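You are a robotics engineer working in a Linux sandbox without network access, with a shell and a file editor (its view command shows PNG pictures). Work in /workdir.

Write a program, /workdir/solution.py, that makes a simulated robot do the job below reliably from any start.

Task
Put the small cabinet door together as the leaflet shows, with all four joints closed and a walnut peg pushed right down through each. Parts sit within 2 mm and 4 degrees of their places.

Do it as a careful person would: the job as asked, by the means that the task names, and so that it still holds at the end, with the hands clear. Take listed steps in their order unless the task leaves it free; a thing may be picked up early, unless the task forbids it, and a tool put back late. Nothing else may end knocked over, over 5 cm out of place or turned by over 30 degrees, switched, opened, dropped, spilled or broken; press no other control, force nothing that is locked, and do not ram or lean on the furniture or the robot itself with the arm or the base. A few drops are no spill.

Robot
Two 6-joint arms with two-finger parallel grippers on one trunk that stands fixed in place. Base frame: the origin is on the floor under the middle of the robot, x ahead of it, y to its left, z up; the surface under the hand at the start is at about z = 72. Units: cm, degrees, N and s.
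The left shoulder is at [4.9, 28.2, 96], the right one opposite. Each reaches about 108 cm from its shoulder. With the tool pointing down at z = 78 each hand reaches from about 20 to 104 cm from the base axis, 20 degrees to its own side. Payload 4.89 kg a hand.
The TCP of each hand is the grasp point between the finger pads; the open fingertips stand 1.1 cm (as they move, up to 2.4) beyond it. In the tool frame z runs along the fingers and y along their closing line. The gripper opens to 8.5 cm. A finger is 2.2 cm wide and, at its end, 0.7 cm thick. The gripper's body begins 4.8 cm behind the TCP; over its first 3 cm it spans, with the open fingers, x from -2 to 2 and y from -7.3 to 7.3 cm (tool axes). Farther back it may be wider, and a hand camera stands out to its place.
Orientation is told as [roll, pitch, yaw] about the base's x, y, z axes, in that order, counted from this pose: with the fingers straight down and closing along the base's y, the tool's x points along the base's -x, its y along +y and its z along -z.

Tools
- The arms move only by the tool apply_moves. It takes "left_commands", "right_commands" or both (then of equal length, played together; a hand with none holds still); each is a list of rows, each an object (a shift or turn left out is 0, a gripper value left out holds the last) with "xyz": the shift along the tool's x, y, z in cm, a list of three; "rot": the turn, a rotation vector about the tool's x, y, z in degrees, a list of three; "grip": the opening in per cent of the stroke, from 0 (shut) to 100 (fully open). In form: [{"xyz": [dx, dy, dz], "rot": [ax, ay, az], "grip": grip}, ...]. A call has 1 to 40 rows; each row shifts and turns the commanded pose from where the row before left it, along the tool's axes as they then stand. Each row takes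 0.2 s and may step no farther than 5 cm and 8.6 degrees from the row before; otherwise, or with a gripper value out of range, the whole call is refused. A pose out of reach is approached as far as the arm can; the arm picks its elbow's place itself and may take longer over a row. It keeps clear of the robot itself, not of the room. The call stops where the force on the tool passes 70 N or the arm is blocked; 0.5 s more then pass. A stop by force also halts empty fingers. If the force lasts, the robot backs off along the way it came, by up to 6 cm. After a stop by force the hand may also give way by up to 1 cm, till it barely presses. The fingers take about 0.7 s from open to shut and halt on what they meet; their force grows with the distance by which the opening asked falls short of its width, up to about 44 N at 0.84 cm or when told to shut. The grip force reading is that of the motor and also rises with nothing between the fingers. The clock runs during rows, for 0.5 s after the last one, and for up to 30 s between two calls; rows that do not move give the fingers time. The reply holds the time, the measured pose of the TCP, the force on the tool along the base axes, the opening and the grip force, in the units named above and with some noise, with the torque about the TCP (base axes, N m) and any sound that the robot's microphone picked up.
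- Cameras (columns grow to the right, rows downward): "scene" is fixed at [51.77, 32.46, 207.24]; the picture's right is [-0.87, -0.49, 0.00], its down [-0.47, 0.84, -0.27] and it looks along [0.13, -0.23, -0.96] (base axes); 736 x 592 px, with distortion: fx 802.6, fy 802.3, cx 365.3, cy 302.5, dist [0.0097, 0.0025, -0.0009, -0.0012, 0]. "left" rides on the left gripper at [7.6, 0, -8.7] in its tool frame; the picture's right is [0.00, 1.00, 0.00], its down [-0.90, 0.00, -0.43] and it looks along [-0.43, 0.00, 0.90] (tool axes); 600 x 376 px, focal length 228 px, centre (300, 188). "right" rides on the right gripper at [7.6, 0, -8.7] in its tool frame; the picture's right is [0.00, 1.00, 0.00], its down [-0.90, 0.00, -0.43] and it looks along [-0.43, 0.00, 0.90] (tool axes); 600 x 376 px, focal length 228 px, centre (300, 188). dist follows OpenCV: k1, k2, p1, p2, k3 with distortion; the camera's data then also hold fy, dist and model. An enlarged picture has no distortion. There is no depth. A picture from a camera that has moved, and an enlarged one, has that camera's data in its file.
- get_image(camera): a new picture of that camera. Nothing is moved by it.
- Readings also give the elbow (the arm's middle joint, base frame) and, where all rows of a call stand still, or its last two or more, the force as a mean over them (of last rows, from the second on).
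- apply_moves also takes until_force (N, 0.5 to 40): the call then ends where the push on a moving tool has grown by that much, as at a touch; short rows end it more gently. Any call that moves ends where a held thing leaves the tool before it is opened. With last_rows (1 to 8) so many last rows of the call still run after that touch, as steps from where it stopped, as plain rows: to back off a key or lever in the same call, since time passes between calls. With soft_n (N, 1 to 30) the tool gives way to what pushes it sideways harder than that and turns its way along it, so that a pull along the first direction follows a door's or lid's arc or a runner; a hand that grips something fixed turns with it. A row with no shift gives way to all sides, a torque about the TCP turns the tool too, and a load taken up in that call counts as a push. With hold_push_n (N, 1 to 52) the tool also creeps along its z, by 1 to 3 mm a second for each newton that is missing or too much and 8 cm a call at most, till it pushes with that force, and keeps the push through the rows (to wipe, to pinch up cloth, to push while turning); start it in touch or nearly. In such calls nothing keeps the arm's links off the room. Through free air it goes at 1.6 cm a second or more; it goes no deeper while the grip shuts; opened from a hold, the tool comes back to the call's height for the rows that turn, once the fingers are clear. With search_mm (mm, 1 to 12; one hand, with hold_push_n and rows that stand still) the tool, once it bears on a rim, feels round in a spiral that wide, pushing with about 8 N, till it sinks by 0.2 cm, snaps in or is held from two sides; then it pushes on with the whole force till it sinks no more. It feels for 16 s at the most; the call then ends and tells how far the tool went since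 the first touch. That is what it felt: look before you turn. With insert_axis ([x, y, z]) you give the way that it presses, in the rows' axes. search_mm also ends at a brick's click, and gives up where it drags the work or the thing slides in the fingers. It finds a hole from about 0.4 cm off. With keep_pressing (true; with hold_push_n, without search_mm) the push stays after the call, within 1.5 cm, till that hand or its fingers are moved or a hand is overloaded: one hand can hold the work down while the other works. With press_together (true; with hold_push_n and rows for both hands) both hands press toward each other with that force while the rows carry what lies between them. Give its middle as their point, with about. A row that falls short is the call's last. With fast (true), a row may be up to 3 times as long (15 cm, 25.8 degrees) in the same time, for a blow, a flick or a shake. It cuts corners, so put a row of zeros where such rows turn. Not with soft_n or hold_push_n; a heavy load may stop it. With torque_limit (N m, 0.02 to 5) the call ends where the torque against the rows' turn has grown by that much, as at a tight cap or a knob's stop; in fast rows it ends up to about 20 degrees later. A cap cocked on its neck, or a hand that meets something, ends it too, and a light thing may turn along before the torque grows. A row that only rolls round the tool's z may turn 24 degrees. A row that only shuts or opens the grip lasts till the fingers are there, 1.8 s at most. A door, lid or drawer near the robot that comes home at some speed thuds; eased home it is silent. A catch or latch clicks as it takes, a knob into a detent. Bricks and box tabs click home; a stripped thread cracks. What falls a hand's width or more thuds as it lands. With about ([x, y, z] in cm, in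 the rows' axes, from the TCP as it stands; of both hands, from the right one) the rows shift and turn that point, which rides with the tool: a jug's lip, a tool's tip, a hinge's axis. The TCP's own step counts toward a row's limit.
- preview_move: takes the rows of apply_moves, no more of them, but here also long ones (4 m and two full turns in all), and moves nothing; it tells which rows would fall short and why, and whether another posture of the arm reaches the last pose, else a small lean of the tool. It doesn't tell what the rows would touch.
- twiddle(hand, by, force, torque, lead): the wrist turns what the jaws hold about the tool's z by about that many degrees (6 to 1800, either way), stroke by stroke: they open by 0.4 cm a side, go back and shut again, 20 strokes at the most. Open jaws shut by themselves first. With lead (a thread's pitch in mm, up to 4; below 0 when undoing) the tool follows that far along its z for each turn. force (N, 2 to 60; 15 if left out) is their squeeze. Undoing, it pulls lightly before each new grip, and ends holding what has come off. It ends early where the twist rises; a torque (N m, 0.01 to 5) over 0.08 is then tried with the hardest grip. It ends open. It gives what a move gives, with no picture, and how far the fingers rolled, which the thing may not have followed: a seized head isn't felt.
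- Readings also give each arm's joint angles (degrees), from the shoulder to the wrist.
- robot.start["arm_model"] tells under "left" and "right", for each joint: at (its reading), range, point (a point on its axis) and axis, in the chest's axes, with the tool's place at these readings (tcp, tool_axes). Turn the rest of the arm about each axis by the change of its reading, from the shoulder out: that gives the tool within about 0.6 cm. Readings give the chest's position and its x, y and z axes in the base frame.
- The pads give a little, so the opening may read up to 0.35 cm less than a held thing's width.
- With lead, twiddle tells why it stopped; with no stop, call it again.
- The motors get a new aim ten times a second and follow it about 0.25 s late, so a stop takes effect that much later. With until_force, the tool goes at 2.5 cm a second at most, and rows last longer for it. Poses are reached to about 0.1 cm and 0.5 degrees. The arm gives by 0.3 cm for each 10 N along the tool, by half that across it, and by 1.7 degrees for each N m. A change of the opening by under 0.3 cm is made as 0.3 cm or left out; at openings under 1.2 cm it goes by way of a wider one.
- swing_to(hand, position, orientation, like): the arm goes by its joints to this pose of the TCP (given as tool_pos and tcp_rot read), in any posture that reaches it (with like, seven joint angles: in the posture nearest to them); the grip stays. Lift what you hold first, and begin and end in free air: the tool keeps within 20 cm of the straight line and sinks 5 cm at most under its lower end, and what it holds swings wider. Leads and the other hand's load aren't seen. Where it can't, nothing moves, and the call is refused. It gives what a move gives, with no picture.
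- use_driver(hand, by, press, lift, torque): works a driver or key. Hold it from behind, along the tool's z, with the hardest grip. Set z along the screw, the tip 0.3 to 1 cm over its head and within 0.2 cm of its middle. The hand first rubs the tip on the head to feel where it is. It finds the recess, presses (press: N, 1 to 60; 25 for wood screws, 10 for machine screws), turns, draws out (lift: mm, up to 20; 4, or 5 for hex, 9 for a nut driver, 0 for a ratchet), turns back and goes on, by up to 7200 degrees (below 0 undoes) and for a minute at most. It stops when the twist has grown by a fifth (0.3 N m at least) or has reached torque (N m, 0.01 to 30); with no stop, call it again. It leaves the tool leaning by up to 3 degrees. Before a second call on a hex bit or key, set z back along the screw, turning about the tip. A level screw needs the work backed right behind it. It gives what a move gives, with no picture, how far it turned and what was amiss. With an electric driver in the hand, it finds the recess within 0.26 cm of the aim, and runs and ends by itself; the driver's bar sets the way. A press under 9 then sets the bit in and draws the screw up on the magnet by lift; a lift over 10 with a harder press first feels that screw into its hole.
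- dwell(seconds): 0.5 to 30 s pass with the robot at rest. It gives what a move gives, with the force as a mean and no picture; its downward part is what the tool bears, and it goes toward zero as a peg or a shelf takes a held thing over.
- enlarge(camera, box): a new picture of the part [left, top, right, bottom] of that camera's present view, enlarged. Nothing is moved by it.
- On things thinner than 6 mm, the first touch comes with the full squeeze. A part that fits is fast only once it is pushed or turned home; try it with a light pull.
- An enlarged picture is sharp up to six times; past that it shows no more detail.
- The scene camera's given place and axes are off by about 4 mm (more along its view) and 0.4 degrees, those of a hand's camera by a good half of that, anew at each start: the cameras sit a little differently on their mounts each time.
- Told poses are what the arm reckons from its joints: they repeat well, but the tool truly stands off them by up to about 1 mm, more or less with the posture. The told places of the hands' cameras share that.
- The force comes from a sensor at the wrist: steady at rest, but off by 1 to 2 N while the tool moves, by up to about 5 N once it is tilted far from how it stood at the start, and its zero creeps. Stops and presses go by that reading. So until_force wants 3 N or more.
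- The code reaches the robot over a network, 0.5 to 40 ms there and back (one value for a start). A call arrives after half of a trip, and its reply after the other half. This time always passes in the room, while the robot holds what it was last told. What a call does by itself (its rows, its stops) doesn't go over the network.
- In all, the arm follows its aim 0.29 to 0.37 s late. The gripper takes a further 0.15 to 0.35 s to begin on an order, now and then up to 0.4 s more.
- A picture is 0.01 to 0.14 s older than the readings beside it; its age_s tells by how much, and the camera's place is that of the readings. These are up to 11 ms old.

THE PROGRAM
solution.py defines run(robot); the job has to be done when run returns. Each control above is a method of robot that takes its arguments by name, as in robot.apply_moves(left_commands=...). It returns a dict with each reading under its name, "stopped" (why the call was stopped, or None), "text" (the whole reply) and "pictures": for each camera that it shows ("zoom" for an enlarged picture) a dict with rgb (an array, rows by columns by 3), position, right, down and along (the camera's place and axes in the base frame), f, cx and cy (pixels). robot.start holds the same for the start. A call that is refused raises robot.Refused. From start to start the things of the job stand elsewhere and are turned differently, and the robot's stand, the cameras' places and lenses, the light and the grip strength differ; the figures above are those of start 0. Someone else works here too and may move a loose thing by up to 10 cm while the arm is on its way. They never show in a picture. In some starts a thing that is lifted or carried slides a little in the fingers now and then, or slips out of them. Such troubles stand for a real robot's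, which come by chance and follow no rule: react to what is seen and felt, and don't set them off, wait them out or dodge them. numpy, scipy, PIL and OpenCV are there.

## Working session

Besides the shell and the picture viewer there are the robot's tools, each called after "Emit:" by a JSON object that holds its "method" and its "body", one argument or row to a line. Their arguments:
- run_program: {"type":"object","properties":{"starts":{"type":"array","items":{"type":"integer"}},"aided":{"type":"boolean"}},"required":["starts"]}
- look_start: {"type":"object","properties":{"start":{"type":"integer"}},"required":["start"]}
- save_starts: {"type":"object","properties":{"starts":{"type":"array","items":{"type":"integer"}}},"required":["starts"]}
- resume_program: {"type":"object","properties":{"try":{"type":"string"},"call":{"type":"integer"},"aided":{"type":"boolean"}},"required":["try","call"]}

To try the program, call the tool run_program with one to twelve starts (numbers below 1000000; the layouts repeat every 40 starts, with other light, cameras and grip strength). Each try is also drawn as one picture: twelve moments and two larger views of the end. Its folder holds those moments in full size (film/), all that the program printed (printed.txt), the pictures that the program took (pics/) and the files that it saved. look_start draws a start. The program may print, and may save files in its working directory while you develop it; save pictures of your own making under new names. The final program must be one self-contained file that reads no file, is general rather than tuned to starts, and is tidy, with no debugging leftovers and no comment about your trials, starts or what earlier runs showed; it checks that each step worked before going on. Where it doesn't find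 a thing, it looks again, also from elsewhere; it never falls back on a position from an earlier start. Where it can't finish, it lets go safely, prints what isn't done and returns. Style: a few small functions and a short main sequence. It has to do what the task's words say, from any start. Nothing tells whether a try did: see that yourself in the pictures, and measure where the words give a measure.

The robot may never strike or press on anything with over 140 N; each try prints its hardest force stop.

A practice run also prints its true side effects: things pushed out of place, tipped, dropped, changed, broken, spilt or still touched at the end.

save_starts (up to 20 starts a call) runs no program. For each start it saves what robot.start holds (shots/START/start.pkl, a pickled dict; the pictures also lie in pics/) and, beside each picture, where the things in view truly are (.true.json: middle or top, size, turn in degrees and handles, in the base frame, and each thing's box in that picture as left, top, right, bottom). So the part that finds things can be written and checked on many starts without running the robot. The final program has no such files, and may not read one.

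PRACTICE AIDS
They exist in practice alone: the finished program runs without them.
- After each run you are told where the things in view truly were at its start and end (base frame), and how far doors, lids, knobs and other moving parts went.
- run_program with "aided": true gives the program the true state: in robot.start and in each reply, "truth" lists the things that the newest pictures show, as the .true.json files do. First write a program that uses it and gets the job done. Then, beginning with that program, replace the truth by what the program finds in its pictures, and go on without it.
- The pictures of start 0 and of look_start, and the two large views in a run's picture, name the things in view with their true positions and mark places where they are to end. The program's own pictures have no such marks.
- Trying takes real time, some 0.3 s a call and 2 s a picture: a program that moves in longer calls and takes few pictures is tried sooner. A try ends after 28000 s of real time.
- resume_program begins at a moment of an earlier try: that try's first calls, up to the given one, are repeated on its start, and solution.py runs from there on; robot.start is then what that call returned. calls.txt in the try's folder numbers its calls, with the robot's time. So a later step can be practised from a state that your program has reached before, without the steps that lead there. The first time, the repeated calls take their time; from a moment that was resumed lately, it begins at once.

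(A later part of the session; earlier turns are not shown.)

```bash
cd /workdir; sed -n 480,960p solution.py
```

```text
    return pose, abs(high - low) / 2


def finger_solids(opening):
    tip, inner = -fingertip(opening), opening / 2
    layers = ((1.1, 0.7, tip, tip + 0.6), (1.1, 1.4, tip + 0.6, tip + 3.7), (1.9, 3.0, tip + 3.7, 4.8))
    return [spanned((-width, width), (side * inner, side * (inner + thick)), (low, high))
            for side in (-1, 1) for width, thick, low, high in layers]


BODY = [spanned((-2, 2), (-7.3, 7.3), (4.8, 8.5)), spanned((-3.8, 5.5), (-3.8, 3.8), (8.5, 13)),
        spanned((-9.5, -3.8), (-1.6, 1.6), (8.6, 11.9)), spanned((-4.5, 4.5), (-4.5, 4.5), (13, 19))]


class Hand:
    def __init__(self, robot, side):
        self.robot, self.side, self.sign = robot, side, 1 if side == "left" else -1
        self.shoulder = np.array([6, 42 * self.sign, 96])
        self.rest = frame(42, 38 * self.sign, 100)
        self.mount = None           # the correction of the camera's told place, once it is known
        self.load = None            # what it holds, posed in the hand's frame
        self.pickup = None          # where the load was taken from
        self.read(robot.start)

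    def read(self, reply):
        self.pose = frame(*reply[self.side + "_tool_pos"], *reply[self.side + "_tcp_rot"][::-1])
        self.opening = min(reply[self.side + "_opening"], WIDE)

    def arm(self, pose):
        """The arm's heading, the last joint's angle, and the places of the wrist's two ends."""
        hub = apply(pose, (0, 0, 24.2))
        x, y, _ = hub - self.shoulder
        heading = np.arctan2(y, x) + self.sign * np.arcsin(13.4 / max(np.hypot(x, y), 13.4))
        across = np.array([-np.sin(heading), np.cos(heading), 0])
        ahead = unit(np.cross(across, pose[:3, 2]))
        roll = np.arctan2(-ahead @ pose[:3, 1], ahead @ pose[:3, 0])
        return np.degrees(heading), np.degrees(roll), hub, hub - 10 * ahead + 13.4 * self.sign * across

    def reaches(self, pose, stretch=80.3, roll_limit=167):
        _, roll, hub, wrist = self.arm(pose)
        return (25 < np.linalg.norm(wrist - self.shoulder) < stretch and abs(roll) < roll_limit
                and self.sign * hub[1] > -28)

    def solids(self, pose, opening):
        wrist = [spanned(*zip(joint - 6.5, joint + 6.5)) for joint in self.arm(pose)[2:]]
        return placed(pose, finger_solids(opening) + BODY) + wrist

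    def between(self, start, end, step):
        """Poses along the straight way, turning the way round that the last joint allows."""
        ends = []
        for pose in (start, end):
            heading, roll = self.arm(pose)[:2]
            angles = Rotation.from_matrix(pose[:3, :3]).as_euler("xyz", degrees=True)[::-1]
            angles[0] = heading + roll + wrap(angles[0] - heading - roll)
            ends.append(np.r_[pose[:3, 3], angles])
        way = ends[1] - ends[0]
        count = int(max(np.linalg.norm(way[:3]) / step, np.linalg.norm(way[3:]) / 7)) + 1
        return [frame(*values) for values in np.linspace(*ends, count + 1)[1:]]

    def move(self, *waypoints, step=4.0, **options):
        """Go through the waypoints, halting at each. Returns whether something stopped the hand."""
        poses = [self.pose]
        for waypoint in waypoints:
            poses += self.between(poses[-1], waypoint, step) + [waypoint] * 2
        steps = [inverse(a) @ b for a, b in zip(poses, poses[1:])]
        rows = [{"xyz": (TOOL_AXES * s[:3, 3]).round(5).tolist(),
                 "rot": (TOOL_AXES * Rotation.from_matrix(s[:3, :3]).as_rotvec(degrees=True)).round(5).tolist()}
                for s in steps]
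        return any(self.send(rows[first:first + 40], **options) for first in range(0, len(rows), 40))

    def send(self, rows, **options):
        reply = self.robot.apply_moves(**{self.side + "_commands": rows}, **options)
        self.read(reply)
        if self.load and ("left the tool" in str(reply["stopped"])
                          or self.opening < 2 * self.load.shape.half[:2].min() - 0.45):
            name, self.load = self.load.shape.name, None
            raise Setback("the %s slipped out of the fingers" % name)
        return bool(reply["stopped"])

    def grip(self, opening):
        if abs(opening - self.opening) > 0.15:
            self.send([{"grip": 100 * min(opening / WIDE, 1)}])

    def squeeze(self, width):
        """Close gently on a thing of that width. A stop halts the fingers as well, so they are told once more."""
        rows = [{"grip": 100 * opening / WIDE} for opening in (width + 0.4, width - 0.15) if opening > 1.2]
        if self.send(rows + [{"grip": 0}]):
            self.send([{"grip": 0}])

    def pixels(self, pose, points):
        local = (apply(inverse(pose), points) - CAMERA) @ CAMERA_AXES.T
        return 228 * local[:, :2] / np.maximum(local[:, 2:], 1) + (300, 188)

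    def picture(self, points=None):
        """An enlarged picture of the points, or of the whole field before the fingers."""
        box = np.array([90, 0, 510, 263])
        if points is not None:
            pixels = self.pixels(self.pose, points)
            low, high = pixels.min(0), pixels.max(0)
            size = np.array([600, 376]) * np.clip(((high - low) / (600, 376)).max(), 0.2, 1)
            corner = np.clip((low + high - size) / 2, 0, (600, 376) - size)
            box = np.r_[corner, corner + size]
        data = self.robot.enlarge(camera=self.side, box=[int(v) for v in box])["pictures"]["zoom"]
        correction = np.eye(4) if self.mount is None else self.pose @ self.mount @ inverse(self.pose)
        return Picture(data, correction, placed(self.pose, finger_solids(self.opening)))


# ---------------------------------------------------------------- the bench, and getting about over it

TOP = spanned((0, 200), (-150, 150), (0, BENCH - 0.2))      # a little low, since fingertips may all but touch it
WALL_AND_SHELF = [spanned((-90, 90), (39, 60), (0, 90)), spanned((-52, 52), (21, 40), (55, 70)),
                  spanned((-52, 52), (31, 40), (43, 55))]
NEAR_EDGE = spanned((-90, 90), (-90, -26), (-1, 3))
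SIDESTEPS = [(0, 0)] + [(-length * np.cos(angle), length * np.sin(angle))
                        for length in (16, 7) for angle in np.radians(range(0, 360, 45))]
STEEP = ((0, 17), (0, 28), (-15, 36), (-25, 46), (-38, 58))     # the hand's pitch, and the lean of its gaze
SLANTED = ((0, 40), (-15, 45), (-30, 52))
# Stations over the bench (x, y, z, pitch), spots in the fence's frame, and the turns and distance to see those from.
FIRST_LOOK = ((57, 20, 109, 0), (68, 20, 107, -25)), ((-30, -16), (-24, 6), (-4, -8)), (0, 30, -30), 36
SECOND_LOOK = (((64, 6, 104, -12), (62, 36, 104, -15)), ((-44, -8), (-14, -24), (-12, -4), (-10, 6)),
               (-60, 60, -30, 30, 0), 30)


class Bench:
    def __init__(self, robot):
        self.hands = [Hand(robot, "left"), Hand(robot, "right")]
        self.fence = self.leaflet = None
        self.loose = []             # parts, pegs and the peg block
        self.door = []              # the parts that are fitted, in their order
        self.pegs = {}              # the pegs that are set, by joint
        self.pressed = set()        # the joints whose pegs were felt to be right down

    def things(self):
        fixed = [thing for thing in (self.fence, self.leaflet) if thing]
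        return fixed + self.door + list(self.pegs.values()) + self.loose

    def obstacles(self, *leave_out):
        solids = [TOP] + solids_of(self.things(), *leave_out)
        if self.leaflet:
            solids += placed(self.fence.pose, WALL_AND_SHELF)
            solids += [(pose, half + 0.7) for pose, half in solids_of([self.leaflet])]
        return solids

    def at_fence(self):
        """The place of the first stile."""
        return frame(z=0.9 - FENCE.half[2]) @ self.fence.pose @ frame(y=-FENCE.half[1] - STILE.half[1])

    def origin(self):
        return self.door[0].pose if self.door else self.at_fence()


def nearest_hand(bench, pose):
    return min(bench.hands, key=lambda hand: apart(hand.rest, pose))


def raised(pose, height):
    return frame(z=max(0, height - pose[2, 3])) @ pose


def poses_along(hand, way):
    return [way[0]] + [pose for a, b in zip(way, way[1:]) for pose in hand.between(a, b, 2.0)]


def way_is_free(hand, way, obstacles):
    poses = poses_along(hand, way)
    if not all(hand.reaches(pose, 81.2, 174) for pose in poses[1:]):
        return False
    load = solids_of([hand.load]) if hand.load else []
    return clearance([s for pose in poses for s in hand.solids(pose, hand.opening) + placed(pose, load)],
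                     obstacles) > 1.2


def way_cost(bench, hand, way):
    """A little for its length, and more for each stretch on which the load is over other things or near the edge."""
    cost = 0.15 * sum(apart(a, b) for a, b in zip(way, way[1:]))
    if hand.load:
        below = solids_of(bench.things()) + placed(bench.fence.pose, [NEAR_EDGE])
        for pose in poses_along(hand, way):
            pose = pose @ hand.load.pose
            cost += 2 * (clearance(placed(frame(z=MIDDLE - pose[2, 3]) @ pose, hand.load.shape.solids), below) < 1)
    return cost


def travel(bench, hand, goal):
    """Go to the goal by a low and free way, and feel the way down to it. Returns whether it met something."""
    for other in bench.hands:
        if other is not hand and bench.leaflet and goal is not hand.rest and apart(other.pose, other.rest) > 1:
            travel(bench, other, other.rest)
    sidesteps = SIDESTEPS if hand.load and apart(hand.pose, goal) > 3 else SIDESTEPS[:2]
    choices, obstacles = [], bench.obstacles()
    for out, back in itertools.product(sidesteps, repeat=2):
        way = [hand.pose] + [frame(*s) @ pose for s, pose in ((out, hand.pose), (back, goal)) if any(s)] + [goal]
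        cost = way_cost(bench, hand, way)
        choices += [(cost + 0.6 * height, height, way) for height in (76, 78, 80, 82, 85, 89, 95)]
    for _, height, way in sorted(choices, key=lambda choice: choice[0]):
        way = [raised(pose, height) for pose in way]
        if way_is_free(hand, way, obstacles):
            if hand.move(*way):
                raise Setback("the hand was stopped on its way")
            return way[-1][2, 3] > goal[2, 3] and hand.move(goal, step=0.3, until_force=5)
    raise Setback("there is no free way for the hand")


def fits(hand, pose, opening, obstacles, margin):
    return hand.reaches(pose) and clearance(hand.solids(pose, opening), obstacles) > margin


def viewpoint(bench, hand, target, yaw, distance, gazes=STEEP, turns=(0, 30, -30, 60, -60, 100, -100, 140, -140, 180)):
    """A pose from which the hand's camera sees the target, facing as near to the yaw as it can."""
    obstacles = bench.obstacles()
    for turn, (pitch, lean) in itertools.product(turns, gazes):
        eye = frame(*target, yaw + turn, -lean) @ frame(z=distance, pitch=lean + pitch)
        pose = eye @ frame(*-CAMERA)
        if fits(hand, pose, WIDE, obstacles, 1.6) and not hidden([target], eye[:3, 3], solids_of([bench.leaflet]))[0]:
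            return pose
    return None


def look(bench, hand, pose, points=None):
    if pose is None:
        raise Setback("there is no place to look from")
    travel(bench, hand, pose)
    hand.grip(WIDE)
    return hand.picture(points)


def outline(things, margin):
    return np.vstack([apply(thing.pose, CORNERS * (thing.shape.half + margin)) for thing in things])


def overview(bench, stations, spots, turns, distance):
    """Pictures from above and, once the fence is known, of spots around it from closer by."""
    pictures = []
    for hand in bench.hands:
        pictures += [look(bench, hand, frame(x, y * hand.sign, z, pitch=pitch)) for x, y, z, pitch in stations]
        for x, y in spots if bench.leaflet else ():
            target = apply(bench.fence.pose, (x * hand.sign, y, 0))
            pose = viewpoint(bench, hand, target, hand.arm(frame(*target))[0], distance, STEEP[1:], turns)
            pictures += [look(bench, hand, pose)] if pose is not None else []
    return pictures


def take_stock(bench, pictures):
    """Find the fence, the leaflet and everything that is loose. Returns whether nothing is missing."""
    fixtures = find_fixtures(pictures)
    if not fixtures:
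        return False
    (bench.fence, bench.leaflet), bench.loose = fixtures, []
    allowed = region(bench.fence.pose, (-59, 59), (-35, 34))
    wanted = [slot.shape for slot in SLOTS[len(bench.door):]] + [PANEL] + [PEG] * (4 - len(bench.pegs))
    for shape in wanted:
        finder = find_peg if shape is PEG else functools.partial(find_part, shape)
        thing = finder(pictures, bench.things(), allowed)
        bench.loose += [thing] if thing else []
    return len(bench.loose) == len(wanted)


def survey(bench):
    pictures = overview(bench, *FIRST_LOOK)
    if not take_stock(bench, pictures):
        take_stock(bench, pictures + overview(bench, *SECOND_LOOK))
    if not bench.leaflet:
        raise Setback("the fence or the leaflet is not to be seen")


def presence(thing, pictures, solids):
    """At what share of its visible corners the thing's material shows."""
    spots = np.vstack([CORNERS[1::2] * (half - (0.5, 0.5, 0)) for _, half in thing.shape.solids])
    if thing.shape is PEG:
        spots = [(0, 0, z) for z in np.linspace(-1.2, 1.2, 9)]
    points, values = apply(thing.pose, spots), []
    for picture in pictures:
        visible = picture.shows(points, [(pose, half + 0.2) for pose, half in solids])
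        values += list(likeness(picture.at(points), thing.shape.material)[visible] > 0.3)
    return np.mean(values) if len(values) > 1 else 0.0


def track(bench, thing, pictures, doubt):
    """Bring the thing's pose up to date. Returns whether it is about where it was thought to be."""
    solids = solids_of(bench.things(), thing)
    freedom = peg_freedom(thing.pose) if thing.shape is PEG else FLAT * (1, 1, 1, 1, 1, 6 / thing.shape.half.max())
    pose, support = fit(thing.shape, thing.pose, pictures, doubt * freedom, solids)
    needed = 0.45 if thing.shape is PEG or thing in bench.door[1:] else 0.7
    if support < 0.4 or presence(Thing(thing.shape, pose), pictures, solids) < needed:
        return False
    thing.pose = pose
    return True


def calibrate(bench, hand):
    """Find how the camera sits on its mount from views of one part from both sides and two heights."""
    parts = [thing for thing in bench.loose if thing.shape is not PEG]
    parts.sort(key=lambda part: apart(part.pose, hand.rest) - 8 * part.shape.half.max())
    for part, skew in itertools.product(parts, (0, 25, -25, 50, -50)):
        stations = [part.pose @ frame(yaw=turn + skew) @ frame(1, side, height) for turn, side, height in
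                    ((90, 0, 26), (90, 6, 10), (90, -6, 10), (-90, 6, 10), (-90, -6, 10), (-90, 0, 26))]
        if all(fits(hand, pose, WIDE, bench.obstacles(), 1.6) for pose in stations):
            views = [(look(bench, hand, pose, outline([part], 1.5)), hand.pose) for pose in stations]
            hand.mount = mount_correction(part, views, solids_of(bench.things(), part))
            return
    raise Setback("there is no part to check the camera on")


def mount_correction(part, views, solids):
    """The shift and turn of the camera that makes all views, each (picture, hand's pose), agree on the part."""
    def mount(values):
        return frame(*CAMERA) @ frame(*values[:6]) @ frame(*-CAMERA)

    def apparent(values, hand):
        return hand @ inverse(hand @ mount(values)) @ part.pose @ frame(values[6], values[7], 0, values[8])

    def misfit(values, seen):
        errors = [((picture.project(apply(apparent(values, hand), points)) - pixels) * across).sum(1)
                  for picture, hand, points, across, pixels in seen]
        return np.concatenate([*errors, values[:6] * (4, 4, 4, 10, 10, 10)])

    values = np.zeros(9)
    for doubt in (0.5, 0.25, 0.1):
        seen = []
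        for picture, hand in views:
            pose = fit(part.shape, apparent(values, hand), [picture], doubt * np.array([1, 1, 0.7, 0, 0, 3]), solids)[0]
            pose = fit(part.shape, pose, [picture], (0.05, 0.05, 0.1, 0.3, 0.3, 0.3), solids)[0]
            points, across = visible_edges(part.shape, pose, picture, solids)
            seen.append((picture, hand, points, across, picture.project(apply(pose, points))))
        values = least_squares(misfit, values, loss="soft_l1", args=[seen]).x
    if np.sqrt(np.mean(misfit(values, seen) ** 2)) > 0.9:
        raise Setback("the views of the %s do not agree" % part.shape.name)
    return mount(values)


# ---------------------------------------------------------------- picking and placing

Grasp = collections.namedtuple("Grasp", "cost pose width opening")      # pose: the hand's, in the thing's frame


def corner_drop(pitch):
    """How far a corner of the fingertips lies below their middle when the hand leans."""
    return 1.1 * abs(np.sin(np.radians(pitch)))


def part_grasps(shape):
    """Grasps across the part's width: deep, upright and in the middle at best."""
    width, length = sorted(2 * shape.solids[0][1][:2])
    spots = [0] + [side * share * (length / 2 - 1.2) for share in (0.4, 0.8) for side in (-1, 1)]
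    depths = [(0.35, 2.0, 0), (0.35, 0.9, 1)] + [(0.85, 0.6, 2), (1.35, 1.2, 4), (1.35, 0.5, 5)] * (shape is not PANEL)
    pitches = (0, -12, 12, -25, 25, -35, 35)
    for spot, turn, pitch, (height, play, cost) in itertools.product(spots, (0, 180), pitches, depths):
        tips = frame(spot, 0, height - 0.9 + corner_drop(pitch) * (height < 0.5 or 0.5), turn, pitch)
        yield Grasp(cost + 0.4 * abs(spot) + abs(pitch) / 8 + (pitch > 0),
                    frame(yaw=90 * (shape is RAIL)) @ tips @ frame(z=fingertip(width)), width, width + play)


def peg_grasps(pose):
    """Grasps by the peg's top. One that lies is taken aslant, so that a quarter turn stands it up."""
    lift = frame(z=fingertip(0.95))
    if upright(pose):
        return [Grasp(cost + abs(pitch) / 6, frame(0, 0, height + corner_drop(pitch) / 2, turn, pitch) @ lift,
                      0.95, opening)
                for turn in range(0, 360, 30) for pitch in (0, -12, -25, -36, -45, 36, 50)
                for height, opening, cost in ((0.4, 3.0, 0), (0.4, 1.8, 1), (0.7, 1.8, 3))]
    return [Grasp((65 - pitch) / 6, frame(roll=end) @ frame(-0.42, 0, 0.9, pitch=pitch) @ frame(1.1) @ lift, 0.95, 2.6)
            for end in (0, 180) for pitch in (65, 58)]


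def rescue_grasps():
    """Grasps from above on a lying peg: across it, or by its two ends."""
    across = [(abs(along) + (opening < 2), frame(along, yaw=turn), 0.95, opening)
              for turn in (0, 180) for along in (0, -0.9, 0.9, -1.6, 1.6) for opening in (2.6, 1.6)]
    by_ends = [(1 + 2 * abs(side) + abs(skew) / 12, frame(y=side, yaw=turn + skew), 3.2, 4.4)
               for turn in (90, -90) for side in (0, -0.4, 0.4, -0.8, 0.8) for skew in (0, -12, 12, -24, 24)]
    return [Grasp(cost - pitch / 6, frame(-0.42, pitch=90) @ tips @ frame(z=corner_drop(pitch), pitch=pitch)
                  @ frame(z=fingertip(width)), width, opening)
            for cost, tips, width, opening in across + by_ends for pitch in (0, -14)]


def strain(hand, pose):
    """A small cost for a long reach and a twisted wrist."""
    return np.linalg.norm(pose[:3, 3] - hand.shoulder) / 25 + (hand.arm(pose)[1] / 140) ** 2


def holds(bench, thing, ignored=(), grasps=None):
    """The ways (cost, hand, grasp) to take the thing where it is, the best first."""
    obstacles = bench.obstacles(thing, *ignored)
    grasps = grasps or (peg_grasps(thing.pose) if thing.shape is PEG else part_grasps(thing.shape))
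    pose = frame(z=0 if upright(thing.pose) else 0.2) @ thing.pose      # the fingertips may touch what a peg lies on
    ways = [(grasp.cost + strain(hand, pose @ grasp.pose), hand, grasp)
            for grasp, hand in itertools.product(grasps, bench.hands)
            if fits(hand, pose @ grasp.pose, grasp.opening, obstacles, 0.08 + 0.05 * grasp.opening / grasp.width)]
    return sorted(ways, key=lambda way: way[0])


def plan(bench, thing, goals, ways):
    """The best (hand, grasp, goal) to bring the thing to one of the goals, or None."""
    obstacles = bench.obstacles(thing)
    choices = [(cost + strain(hand, goal @ grasp.pose), hand, grasp, goal)
               for (cost, hand, grasp), goal in itertools.product(ways, goals)]
    for _, hand, grasp, goal in sorted(choices, key=lambda choice: choice[0]):
        if hand.reaches(goal @ grasp.pose, 79) and fits(hand, goal @ grasp.pose, grasp.width + RELEASE, obstacles, 0.1):
            return hand, grasp, goal
    return None


def find_again(bench, hand, thing, yaw, doubt=0.25):
    """Look closely at the thing from where it is about to be taken and, if need be, from the side."""
    for turn in (0, 45 * hand.sign):
        pose = viewpoint(bench, hand, thing.pose[:3, 3], yaw + turn, 16 + 0.6 * thing.shape.half.max())
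        if track(bench, thing, [look(bench, hand, pose, outline([thing], 6 * doubt))], doubt):
            return
    raise Setback("the %s is not where it was" % thing.shape.name)


def settle(hand, goal):
    for _ in range(2):
        miss = inverse(goal) @ hand.pose
        if np.linalg.norm(miss[:3, 3]) > 0.05 or abs(miss[:3, :3] - np.eye(3)).max() > 0.005:
            hand.move(goal, until_force=5)


def take(bench, hand, thing, grasp):
    goal = thing.pose @ grasp.pose
    hand.grip(grasp.opening)
    if travel(bench, hand, goal) and hand.pose[2, 3] > goal[2, 3] + 0.25:
        raise Setback("the fingers met something on the way to the %s" % thing.shape.name)
    settle(hand, goal)
    hand.squeeze(grasp.width)
    if abs(hand.opening - grasp.width + 0.1) > 0.3:
        hand.grip(grasp.opening)
        raise Setback("the fingers missed the %s" % thing.shape.name)
    miss = inverse(goal) @ hand.pose
    centred = goal @ frame(y=miss[1, 3], yaw=yaw_of(miss)) @ inverse(grasp.pose)
    if thing.shape is PEG:
        centred = centred @ frame(yaw=yaw_of(grasp.pose))
    hand.load, hand.pickup = Thing(thing.shape, inverse(hand.pose) @ centred), centred
    bench.loose.remove(thing)


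def see_load(hand, picture):
    """Find how the held thing lies in the fingers: as it was taken, or slid between the pads."""
    shape, axes = hand.load.shape, abs(hand.load.pose[:3, :3].T)
    kept, slid = (fit(shape, hand.pose @ hand.load.pose, [picture], np.r_[axes @ shift, axes @ turn])
                  for shift, turn in (((0.15, 0.08, 0.02), (0.3, 0.3, 0.1)),
                                      ((0.5, 0.08, 0.4), (0.3, 15 / shape.half.max(), 0.1))))
    pose, support = slid if shape is not PEG and slid[1] > kept[1] + 0.12 else kept
    if support < 0.3:
        raise Setback("the %s does not lie well in the fingers" % shape.name)
    hand.load.pose = inverse(hand.pose) @ pose


def let_go(bench, hand, thing):
    """Open the fingers and enter the thing where it has been left."""
    pose, hand.load = hand.pose @ hand.load.pose, None
    if upright(pose):
        thing.pose = frame(*pose[:2, 3], BENCH + thing.shape.half[2], yaw_of(pose))
    else:
        thing.pose = lying_peg(*pose[:2, 3], yaw_of(pose @ frame(pitch=90)))
    bench.loose.append(thing)
    hand.grip(hand.opening + RELEASE)


def fetch(bench, thing, hand, grasp, goal):
    """Take the thing. Returns the goal, turned as the hand has come to hold a round thing."""
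    find_again(bench, hand, thing, yaw_of(thing.pose @ grasp.pose))
    take(bench, hand, thing, grasp)
    return goal @ frame(yaw=yaw_of(grasp.pose) * (thing.shape is PEG))


def carry(bench, thing, hand, grasp, goal):
    goal = fetch(bench, thing, hand, grasp, goal)
    travel(bench, hand, frame(z=1.5) @ goal @ inverse(hand.load.pose))
    see_load(hand, hand.picture(outline([Thing(thing.shape, hand.pose @ hand.load.pose)], 1.2)))
    down = goal @ inverse(hand.load.pose)
    hand.move(frame(z=1.2) @ down, frame(z=0.03) @ down, step=0.3, until_force=5)
    let_go(bench, hand, thing)


WORKSPACE = spanned((-15, 15), (-18, 2), (-1, 3))


def free_spots(bench, thing):
    """Poses on the bare bench, clear of the door's place and of other things, the nearest first."""
    taken = solids_of(bench.things(), thing) + placed(bench.at_fence(), [WORKSPACE])
```

```bash
cd /workdir; sed -n 960,1520p solution.py
```

```text
    taken = solids_of(bench.things(), thing) + placed(bench.at_fence(), [WORKSPACE])
    turns = (0,) if thing.shape is PEG else (0, 30, -30, 60, -60, 90)
    spots = [frame(*apply(bench.at_fence(), (x, y, 0))[:2], BENCH + thing.shape.half[2], yaw_of(thing.pose) + turn)
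             for x in range(-45, 46, 3) for y in range(-27, 1, 3) for turn in turns]
    spots.sort(key=lambda spot: apart(spot, thing.pose) + abs(offset(spot, thing.pose)[2]) / 20)
    for margin, spot in itertools.product((3.2, 2.2), spots):
        corners = apply(inverse(bench.fence.pose) @ spot, CORNERS * thing.shape.half)
        if (corners[:, 1].min() > -32.5 and apart(spot, thing.pose) > 4
                and any(hand.reaches(frame(*spot[:3, 3], 0), 76) for hand in bench.hands)
                and clearance(placed(spot, thing.shape.solids), taken) > margin):
            yield spot


def alike(shape, pose):
    """The poses in which a thing of that shape looks the same."""
    if shape is PEG:
        return [pose @ frame(yaw=turn, roll=end) for turn in range(0, 360, 30) for end in (0, 180)]
    return [pose, pose @ frame(yaw=180)] if shape is PANEL else [pose]


def direct_plan(bench, thing, goal):
    ways = [way for way in holds(bench, thing) if way[2].cost < 6] if upright(thing.pose) else []
    return plan(bench, thing, alike(thing.shape, goal), ways)


def relocate(bench, thing, onward=None):
    """Carry the thing to a free spot, best one from which it can go onward. Returns whether that could be done."""
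    ways, choice = holds(bench, thing)[:24], None
    for spot in itertools.islice(free_spots(bench, thing), 150 * bool(ways)):
        option = plan(bench, thing, alike(PEG if thing.shape is PEG else PANEL, spot), ways)
        choice = option or choice
        if option and (onward is None or direct_plan(bench, Thing(thing.shape, spot), onward)):
            break
    if choice:
        carry(bench, thing, *choice)
    return bool(choice)


def rescue(bench, peg):
    """Lay in the open a peg that cannot be stood up from where it lies. Returns whether that could be done."""
    ways = holds(bench, peg, grasps=rescue_grasps())[:24]
    for spot in itertools.islice(free_spots(bench, peg), 40 * bool(ways)):
        goals = [lying_peg(*spot[:2, 3], yaw) for yaw in range(0, 360, 30)]
        choice = plan(bench, peg, [goal for goal in goals if len(holds(bench, Thing(PEG, goal), [peg])) > 3], ways)
        if choice:
            carry(bench, peg, *choice)
            return True
    return False


def awkwardness(bench, part, pose):
    """How hard the part would be to take at that pose."""
    ways = holds(bench, Thing(part.shape, pose), [part])
    tightness = max(0, 2.5 - clearance(placed(pose, part.shape.solids), solids_of(bench.things(), part)))
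    return tightness + (ways[0][0] if ways else apart(pose, frame(*nearest_hand(bench, pose).shoulder)))


def slides_freely(bench, thing, slide):
    others = solids_of(bench.things(), thing)
    way = [frame(*share * slide[:2, 3]) @ thing.pose for share in np.linspace(0.1, 1, 10)]
    return (clearance([solid for pose in way for solid in placed(pose, thing.shape.solids)], others)
            > min(1.0, clearance(solids_of([thing]), others) - 0.05))


def helpful_slides(bench, part):
    """Shifts along the bench by which the part touches nothing and gets easier to take, the best first."""
    slides = [frame(length * np.cos(angle), length * np.sin(angle))
              for length in (5, 11, 17) for angle in np.radians(yaw_of(bench.fence.pose) + np.arange(0, 360, 10))]
    costs = [(awkwardness(bench, part, slide @ part.pose), slide)
             for slide in slides if slides_freely(bench, part, slide)]
    now = awkwardness(bench, part, part.pose)
    return [slide for cost, slide in sorted(costs, key=lambda pair: pair[0]) if cost < now - 1]


def part_strokes(bench, part):
    """The strokes (hand, touch, slide) that draw a far part nearer, best by its middle."""
    hand = nearest_hand(bench, part.pose)
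    heading, top = hand.arm(part.pose)[0], max((half for _, half in part.shape.solids), key=lambda half: half[2])
    near_end = part.pose[:2, :2] @ np.clip(apply(inverse(part.pose), hand.shoulder), -top, top)[:2]
    slides = helpful_slides(bench, part)
    for slide, share, pitch in itertools.product(slides, (0, 0.25, 0.5, 0.8), (-15, -25, -33, -40, -47)):
        yield hand, frame(*share * near_end - 0.7 * unit(slide[:2, 3]), top[2], heading, pitch) @ frame(1.1), slide


def peg_strokes(bench, peg):
    """The strokes that draw a lying peg out of a corner: along its length and toward the robot at best."""
    hand, axis = nearest_hand(bench, peg.pose), yaw_of(peg.pose @ frame(pitch=90))
    heading = hand.arm(peg.pose)[0]
    turns = sorted(range(0, 360, 10), key=lambda turn: abs(wrap(turn, 180)) - abs(wrap(axis + turn - heading)) / 3)
    slides = [frame(*apply(frame(yaw=axis + turn), (4, 0, 0))) for turn in turns]
    slides = [slide for slide in slides if slides_freely(bench, peg, slide)][:6]
    spots = list(itertools.product((0, -0.5, 0.5, -0.8, 0.8, -1, 1), (0, -0.6, 0.6)))
    for pitch, slide, (side, along), yaw in itertools.product((0, -5, -10, -17, -26, -36), slides, spots, (90, -90)):
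        spot = apply(frame(yaw=axis), (along, side, PEG_RADIUS + corner_drop(pitch) / 2))
        yield hand, frame(*spot, heading, pitch) @ frame(yaw=axis + yaw - heading), slide


def rub(bench, hand, thing, touch, slide):
    """Press the shut fingertips on the thing's top and draw it along the bench."""
    hand.grip(0)
    travel(bench, hand, frame(z=-0.2) @ touch)
    if hand.pose[2, 3] > touch[2, 3] + 0.4:
        raise Setback("the fingers met something above the %s" % thing.shape.name)
    hand.move(frame(z=-0.35) @ touch, slide @ frame(z=-0.35) @ touch, step=0.5, until_force=35)
    thing.pose = frame(*(hand.pose - touch)[:2, 3]) @ thing.pose
    hand.move(frame(z=3) @ hand.pose)


def drag(bench, thing, strokes, margin):
    """Draw a thing that cannot be taken by the first stroke that there is room for. Returns whether there was one."""
    obstacles = bench.obstacles(thing)
    for hand, tips, slide in strokes:
        touch = tips @ frame(z=fingertip(0))
        start = frame(*thing.pose[:3, 3]) @ touch
        if all(fits(hand, pose, 0, obstacles, margin) for pose in (start, slide @ start)):
            find_again(bench, hand, thing, yaw_of(touch))
            rub(bench, hand, thing, frame(*thing.pose[:3, 3]) @ touch, slide)
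            find_again(bench, hand, thing, yaw_of(touch), 0.7)
            return True
    return False


def fingertips_on(bench, thing):
    """A hand, and its pose with the shut fingertips on the middle of the thing's top."""
    top = frame(*apply(thing.pose, (0, 0, thing.shape.half[2])))
    obstacles = bench.obstacles(thing)
    for pitch, hand in itertools.product((0, -12, -25), sorted(bench.hands, key=lambda h: apart(h.pose, top))):
        touch = top @ frame(yaw=hand.arm(top)[0], pitch=pitch) @ frame(z=fingertip(0))
        if fits(hand, touch, 0, obstacles, 0.2):
            return hand, touch
    raise Setback("the fingers cannot get at the top of the %s" % thing.shape.name)


def set_aside(bench, thing, onward=None):
    """Move the thing into the open; if it is hemmed in, move a neighbour instead."""
    gaps = {other: clearance(solids_of([other]), solids_of([thing])) for other in bench.loose}
    near = [other for other in sorted(gaps, key=gaps.get)
            if other is not thing and other.shape is not BLOCK and gaps[other] < 8]
    if relocate(bench, thing, onward):
        return
    if not upright(thing.pose) and (rescue(bench, thing) or drag(bench, thing, peg_strokes(bench, thing), 0.1)):
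        return
    if thing.shape is not PEG and not holds(bench, thing, near) and drag(bench, thing, part_strokes(bench, thing), 0.4):
        return
    if not any(relocate(bench, other) for other in near):
        raise Setback("the %s cannot be moved" % thing.shape.name)


def plan_for(bench, thing, goal):
    """A plan to bring the thing to the goal; it is set down in the open first if need be."""
    for _ in range(8):
        choice = direct_plan(bench, thing, goal)
        if choice:
            return choice
        set_aside(bench, thing, goal)
    raise Setback("no way is found to bring the %s to its place" % thing.shape.name)


# ---------------------------------------------------------------- the door

# A part is put down `entry` cm short of its place, slid in the fingers until `held` cm short, then pushed home.
Slot = collections.namedtuple("Slot", "name shape pose entry held")
SLOTS = [Slot("first stile", STILE, frame(), 3.0, None),
         Slot("left rail", RAIL, frame(-9.6, -4), 3.8, -0.3),
         Slot("right rail", RAIL, frame(9.6, -4, yaw=180), 3.8, -0.3),
         Slot("panel", PANEL, frame(0, -4), 9.0, 2.7),
         Slot("second stile", STILE, frame(0, -8, yaw=180), 3.9, 1.75)]
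JOINTS = [(stile, hole) for stile in (0, 4) for hole in STILE_HOLES]
HOLE_FLOOR = BENCH + 0.3
DOOR_AREA = spanned((-14.5, 14.5), (-12.5, 1.7), (-1, 3))


def place_of(bench, slot, short=0.0):
    return bench.origin() @ frame(y=-short) @ slot.pose


def peg_place(bench, joint):
    """The pose of a peg that is pushed right down through the joint."""
    stile, hole = JOINTS[joint]
    return frame(*apply(bench.door[stile].pose, hole)[:2], HOLE_FLOOR + PEG.half[2])


def misplacement(bench, slot, part):
    """How far the part is to the side of its place, short of it, and turned."""
    x, y, yaw = offset(part.pose, bench.origin()) - offset(slot.pose, np.eye(4))
    return x, -y, wrap(yaw, 180 if slot.shape is PANEL else 360)


def in_lane(bench, slot, part):
    side, short, turn = misplacement(bench, slot, part)
    return abs(side) < 1.5 and -0.5 < short < slot.entry + 1.5 and abs(turn) < 8


def clear_way(bench, slot, part):
    """Set aside whatever lies where the door will be, or in the lane by which the part goes in."""
    half = slot.shape.half + (2.7 if slot.shape is RAIL else 1.5, 3.0, 1)
    way = placed(bench.origin(), [DOOR_AREA]) + [(place_of(bench, slot, slot.entry), half)]
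    for _ in range(12):
        blockers = [thing for thing in bench.loose if thing is not part and thing.shape is not BLOCK
                    and clearance(solids_of([thing]), way) < 0]
        if not blockers:
            return
        set_aside(bench, min(blockers, key=lambda thing: thing.shape is not PEG))


def groove_darkness(rail, picture, solids):
    return darkness(rail, [(1.9, y, 0.1) for y in (-1.6, -0.8, 0, 0.8, 1.6)], [(0, 0, 0.5), (0, 0, -0.7)],
                    [picture], solids)


def find_groove(bench, rail):
    """Look at a rail's sides and turn its pose so that the groove faces +x."""
    for _ in range(2):
        seen = {}
        for turn in (0, 180):
            yaw = yaw_of(rail.pose) + turn + 180
            views = [(hand, viewpoint(bench, hand, rail.pose[:3, 3], yaw, 20, SLANTED, (0, 25, -25, 45, -45)))
                     for hand in sorted(bench.hands, key=lambda hand: apart(hand.rest, rail.pose))]
            for hand, pose in [view for view in views if view[1] is not None][:1]:
                picture = look(bench, hand, pose, outline([rail], 1.5))
                if not track(bench, rail, [picture], 0.25):
                    raise Setback("the rail is not where it was")
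                seen[turn] = groove_darkness(rail.pose @ frame(yaw=turn), picture, solids_of(bench.things(), rail))
        lead = seen.get(0, 0.15) - seen.get(180, 0.15)
        if abs(lead) > 0.12:
            rail.pose = rail.pose @ frame(yaw=180 * (lead < 0))
            return
        set_aside(bench, rail)
    raise Setback("the rail's groove is not to be seen")


def inspect(bench, hand, part=None):
    """Look at the door, and at the part that lies before it. A part that has left the door counts as loose again."""
    unseen = bench.door + [part] * bool(part)
    fitted = {thing: (slot, misplacement(bench, slot, thing)[1]) for slot, thing in zip(SLOTS[1:], bench.door[1:])}
    points = outline(unseen + [Thing(STILE, bench.origin())], 1.2)
    target = (points.min(0) + points.max(0)) / 2
    for turn, doubt in ((90, 0.25), (45, 0.4), (135, 0.6)):
        picture = look(bench, hand, viewpoint(bench, hand, target, yaw_of(bench.origin()) + turn, 24), points)
        for thing in list(unseen):
            if thing in fitted:
                thing.pose = place_of(bench, *fitted[thing])
            if track(bench, thing, [picture], 0.12 if thing in fitted else doubt):
                unseen.remove(thing)
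        if not unseen:
            for joint, peg in bench.pegs.items():
                peg.pose = peg_place(bench, joint)
            return
    while bench.door and bench.door[-1] in unseen and not bench.pegs:
        bench.door.pop()
    raise Setback("a %s of the door is not where it was" % unseen[0].shape.name)


def slide_in(bench, slot, part):
    """Line the part up with its joints and slide it into them along the bench, if the fingers can get at it."""
    twin = min(alike(slot.shape, np.eye(4)), key=lambda t: abs(offset(part.pose, place_of(bench, slot) @ t)[2]))
    ways = [way for way in holds(bench, part) if abs(way[2].pose[:2, 3]).max() < 1.3]
    choice = plan(bench, part, [place_of(bench, slot, slot.held) @ twin], ways)
    if not choice:
        return
    hand, grasp, _ = choice
    inspect(bench, hand, part)
    take(bench, hand, part, grasp)
    entry, near, end = (place_of(bench, slot, short) @ twin @ inverse(hand.load.pose)
                        for short in (slot.entry, slot.entry - 0.8, slot.held))
    hand.move(entry, step=0.4, until_force=25)
    hand.move(near, step=0.4, until_force=5)
    settle(hand, near)
    hand.move(end, step=0.15, until_force=12)
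    let_go(bench, hand, part)


def push(bench, slot, part, side=0.0):
    """Push the part toward the fence with the sides of the fingers, until it stops."""
    opening = 0.0 if slot.shape is RAIL or side else 8.0
    rear = bench.origin() @ frame(*offset(part.pose, bench.origin())[:2]) @ frame(side, -slot.shape.half[1])
    distance = misplacement(bench, slot, part)[1] - 0.05
    if slot.shape is not PANEL:         # the panel floats in its grooves, all else goes as far as it can
        distance += 0.7 - offset(bench.origin(), bench.at_fence())[1]
    for pitch, hand in itertools.product((0, -10, -20), sorted(bench.hands, key=lambda h: apart(h.rest, rear))):
        start, end = (rear @ frame(0, y - 1.1, -0.6 - pitch / 55, 90, pitch) @ frame(z=fingertip(opening))
                      for y in (-0.8, distance))
        if fits(hand, start, opening, bench.obstacles(), 0.2) and hand.reaches(end):
            hand.move(raised(hand.pose, 80))
            hand.grip(opening)
            if travel(bench, hand, start):
                raise Setback("the fingers met something behind the %s" % slot.name)
            hand.move(end, step=0.12, until_force=14)
            moved = min(offset(hand.pose, start)[0] - 0.8, misplacement(bench, slot, part)[1])
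            part.pose = bench.origin() @ frame(y=max(moved, 0)) @ inverse(bench.origin()) @ part.pose
            hand.move(hand.pose @ frame(x=-0.7))
            return hand
    raise Setback("the fingers cannot get behind the %s" % slot.name)


def fault(bench, slot, part):
    """How far the part is from sitting in its place, at the worse of its ends."""
    if slot is SLOTS[0]:        # the measure of all other parts; it need only lie roughly at the fence, as a start
        _, gap, turn = offset(part.pose, bench.at_fence())
        return max(-gap / 2, abs(turn) / 12) if len(bench.door) == 1 else 0.0
    side, short, turn = misplacement(bench, slot, part)
    if slot.shape is PANEL:
        return np.hypot(side, short)
    return short + 9.6 * abs(np.radians(turn)) * (slot.shape is STILE)


def centre_panel(bench, slot, panel):
    """The panel floats in its grooves, and is drawn to their middle."""
    hand, touch = fingertips_on(bench, panel)
    rub(bench, hand, panel, touch, frame(*(place_of(bench, slot) - panel.pose)[:2, 3]))
    return hand


def close_joints(bench, hand):
    """Push until all parts so far are seen to sit in their places."""
    for attempt, tolerance in enumerate((0.12, 0.14, 0.16, 0.18, 0.19)):
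        inspect(bench, hand)
        unseated = [(slot, part) for slot, part in zip(SLOTS, bench.door) if fault(bench, slot, part) > tolerance]
        if not unseated:
            return
        slot, part = min(unseated, key=lambda pair: pair[0].shape is PANEL)
        if slot.shape is PANEL:
            hand = centre_panel(bench, slot, part)
        elif len(bench.door) == len(SLOTS):
            turn = misplacement(bench, SLOTS[-1], bench.door[-1])[2]
            hand = push(bench, SLOTS[-1], bench.door[-1], -9.6 * np.sign(turn) * (attempt > 0))
        else:
            hand = push(bench, slot, part)
    if not bench.pegs:
        bench.door.pop()
    raise Setback("the %s does not go home" % slot.name)


def choose(bench, shape, place):
    """The nearest loose thing of that shape; first of all a peg that has fallen on or by the door."""
    things = [thing for thing in bench.loose if thing.shape is shape]
    if not things:
        raise Setback("no loose %s is to be seen" % shape.name)
    return min(things, key=lambda thing: apart(thing.pose, place)
               - 100 * (shape is PEG and clearance(solids_of([thing]), solids_of(bench.door)) < 2))


def fit_part(bench, slot):
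    part = choose(bench, slot.shape, place_of(bench, slot, slot.entry))
    clear_way(bench, slot, part)
    if slot.shape is RAIL:
        find_groove(bench, part)
    if not in_lane(bench, slot, part):
        carry(bench, part, *plan_for(bench, part, place_of(bench, slot, slot.entry)))
    hand = nearest_hand(bench, part.pose)
    if slot.held is None:
        inspect(bench, hand, part)
    else:
        slide_in(bench, slot, part)
        if misplacement(bench, slot, part)[1] > slot.held + 0.6:
            raise Setback("the %s does not enter" % slot.name)
    if slot.shape is not RAIL:
        hand = push(bench, slot, part)
    bench.loose.remove(part)
    bench.door.append(part)
    close_joints(bench, hand)


# ---------------------------------------------------------------- the pegs

def examine(bench, peg):
    """Look from several sides at a peg that touches something, and find how it rests. Returns whether it leans."""
    hand, centre, solids = nearest_hand(bench, peg.pose), peg.pose[:3, 3], solids_of(bench.things(), peg)
    poses = [viewpoint(bench, hand, centre, hand.arm(peg.pose)[0] + turn, 18, STEEP[1:]) for turn in (-70, 0, 70)]
    pictures = [look(bench, hand, pose, outline([peg], 2)) for pose in poses]
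    guesses = [frame(*centre[:2], BENCH + 1.3, yaw, tilt) for yaw in range(0, 360, 45) for tilt in (25, 55)]
    results = [fit(PEG, guess, pictures, (0.3, 0.3, 0.3, 10, 10, 0), solids) for guess in [peg.pose] + guesses]
    pose, support = max(results, key=lambda result: result[1])
    x, y, z = pose[:3, 2] * np.copysign(1, pose[2, 2])
    tilt = np.degrees(np.arctan2(np.hypot(x, y), z))
    if support < 0.5:
        return False
    peg.pose = frame(*pose[:3, 3], np.degrees(np.arctan2(-y, -x)), 0 if tilt < 8 else -90 if tilt > 78 else -tilt)
    return 8 <= tilt <= 78


def sweeps(bench, hand, peg):
    """Level ways for the shut fingertips through the head of a leaning peg: deep and toward its foot at best."""
    heading, head = hand.arm(peg.pose)[0], apply(peg.pose, (0, 0, 1.4))
    courses = [yaw_of(peg.pose) + turn for turn in (0, 25, -25, 50, -50, 90, -90)]
    courses = [course for course in courses if slides_freely(bench, peg, frame(*apply(frame(yaw=course), (2, 0, 0))))]
    for depth, course, pitch, side, turn in itertools.product((0.8, 0.5, 0.2, 0), courses, (0, -7, -14, -26),
                                                              (0, 0.4, -0.4, 0.8, -0.8), (90, -90, 0)):
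        lean = frame(yaw=heading, pitch=pitch) @ frame(z=fingertip(0), yaw=course + turn - heading)
        spots = apply(frame(*head, course), [(x, side, corner_drop(pitch) - depth) for x in (-2.4, -1, 0.5, 2.2)])
        yield [frame(*spot) @ lean for spot in spots]


def topple(bench, peg):
    """Lay a leaning peg flat. Returns whether there was room for the fingers to do so."""
    hand, obstacles = nearest_hand(bench, peg.pose), bench.obstacles(peg)
    for way in sweeps(bench, hand, peg):
        if all(fits(hand, pose, 0, obstacles, 0.12) for pose in way) and fits(hand, way[0], 0, solids_of([peg]), 0.1):
            hand.grip(0)
            travel(bench, hand, way[0])
            hand.move(way[-1], step=0.3, until_force=10)
            return True
    return False


def check_fallen_pegs(bench):
    """Find how the pegs rest that touch other things without standing in a hole."""
    holes = [apply(thing.pose, hole)[:2] for thing in bench.things() for hole in HOLES.get(thing.shape, ())]
    for peg in [thing for thing in bench.loose if thing.shape is PEG]:
        in_hole = upright(peg.pose) and any(np.linalg.norm(hole - peg.pose[:2, 3]) < 0.5 for hole in holes)
        touches = clearance(solids_of([peg]), solids_of(bench.things(), peg)) < 0.6
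        if touches and not in_hole and examine(bench, peg) and topple(bench, peg):
            raise Setback("a peg leant on something and had to be laid flat")


def aim_peg(bench, hand, joint, goal):
    """See the held peg and the hole in one picture; return the hand's pose with the peg right down in the hole."""
    stile = bench.door[JOINTS[joint][0]]
    picture = hand.picture(np.vstack([outline([Thing(PEG, hand.pose @ hand.load.pose)], 0.8),
                                      outline([Thing(PEG, goal)], (2.5, 2.5, 0))]))
    see_load(hand, picture)
    held = Thing(PEG, hand.pose @ hand.load.pose)
    solids = solids_of(bench.things() + [held], stile)
    pose, support = fit(STILE, stile.pose, [picture], (0.17, 0.17, 0, 0, 0, 0.1), solids)
    if support < 0.4:
        raise Setback("the hole for a peg is not where it was")
    return frame(*apply(pose, JOINTS[joint][1])[:2], goal[2, 3], yaw_of(held.pose)) @ inverse(hand.load.pose)


def sink_peg(hand, down):
    """Lower the peg into its hole by feel. Returns whether it got into the tenon."""
    hand.move(frame(z=1.9) @ down, until_force=5)
    settle(hand, frame(z=1.9) @ down)
    hand.move(frame(z=-0.2) @ down, step=0.1, until_force=6)
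    if 0.2 < hand.pose[2, 3] - down[2, 3] < 1.2:
        hand.move(frame(z=-0.2) @ down, step=0.1, until_force=22)
    return hand.pose[2, 3] - down[2, 3] < 0.8


def press_peg(bench, joint):
    """Press on the peg's top with shut fingers, and feel that it is right down."""
    hand, touch = fingertips_on(bench, bench.pegs[joint])
    travel(bench, hand, frame(z=2) @ touch)
    hand.grip(0)
    for force in (18, 40):
        hand.move(frame(z=-force / 18) @ touch, step=0.12, until_force=force)
        height = hand.pose[2, 3] - touch[2, 3]
        if height < 0.2:
            break
    hand.move(frame(z=2) @ touch)
    if height < -0.5:
        del bench.pegs[joint]
    if not -0.5 < height < 0.3:
        raise Setback("a peg is not right down in its hole")
    bench.pressed.add(joint)


def set_peg(bench, joint):
    peg = choose(bench, PEG, peg_place(bench, joint))
    hand, grasp, goal = plan_for(bench, peg, peg_place(bench, joint))
    goal = fetch(bench, peg, hand, grasp, goal)
    for _ in range(3):
        travel(bench, hand, goal @ frame(1.3, 0, 2.8) @ inverse(hand.load.pose))
        if sink_peg(hand, aim_peg(bench, hand, joint, goal)):
            break
    else:
        raise Setback("a peg does not enter its hole")
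    let_go(bench, hand, peg)
    bench.loose.remove(peg)
    peg.pose, bench.pegs[joint] = peg_place(bench, joint), peg


# ---------------------------------------------------------------- the job

def free_hands(bench):
    """Put back whatever is held and lift the hands off the bench."""
    for hand in bench.hands:
        with contextlib.suppress(Setback):
            if hand.load:
                travel(bench, hand, frame(z=1) @ hand.pickup @ inverse(hand.load.pose))
        if hand.load:
            height, hand.load = (hand.pose @ hand.load.pose)[2, 3] - hand.pickup[2, 3], None
            hand.move(frame(z=-height) @ hand.pose, step=0.3, until_force=5)
            hand.grip(hand.opening + RELEASE)
        hand.move(raised(hand.pose, 83))


def build(bench):
    if not all(hand.mount is not None for hand in bench.hands):
        survey(bench)
        for hand in bench.hands:
            if hand.mount is None:
                calibrate(bench, hand)
    if bench.door:
        with contextlib.suppress(Setback):
            inspect(bench, nearest_hand(bench, bench.origin()))
    survey(bench)
    check_fallen_pegs(bench)
    while len(bench.door) < len(SLOTS):
        fit_part(bench, SLOTS[len(bench.door)])
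    for joint in range(len(JOINTS)):
        if joint not in bench.pegs:
            set_peg(bench, joint)
        if joint not in bench.pressed:
            press_peg(bench, joint)
    close_joints(bench, nearest_hand(bench, bench.origin()))


def still_to_do(bench):
    jobs = ["fitting the " + slot.name for slot in SLOTS[len(bench.door):]]
    jobs += ["pegging joint %d" % (joint + 1) for joint in range(len(JOINTS)) if joint not in bench.pressed]
    return ", ".join(jobs) or "seeing all parts in their places"


def run(robot):
    bench, setbacks = Bench(robot), collections.Counter()
    while max(setbacks.values(), default=0) < PATIENCE:
        try:
            build(bench)
            print("The door is together and pegged.")
            break
        except (Setback, robot.Refused) as setback:
            print("Setback:", setback)
            setbacks[still_to_do(bench)] += 1
            free_hands(bench)
    else:
        print("Not done:", still_to_do(bench))
    for hand in bench.hands:
        with contextlib.suppress(Setback):
            hand.move(raised(hand.pose, 83))
            travel(bench, hand, hand.rest)
```

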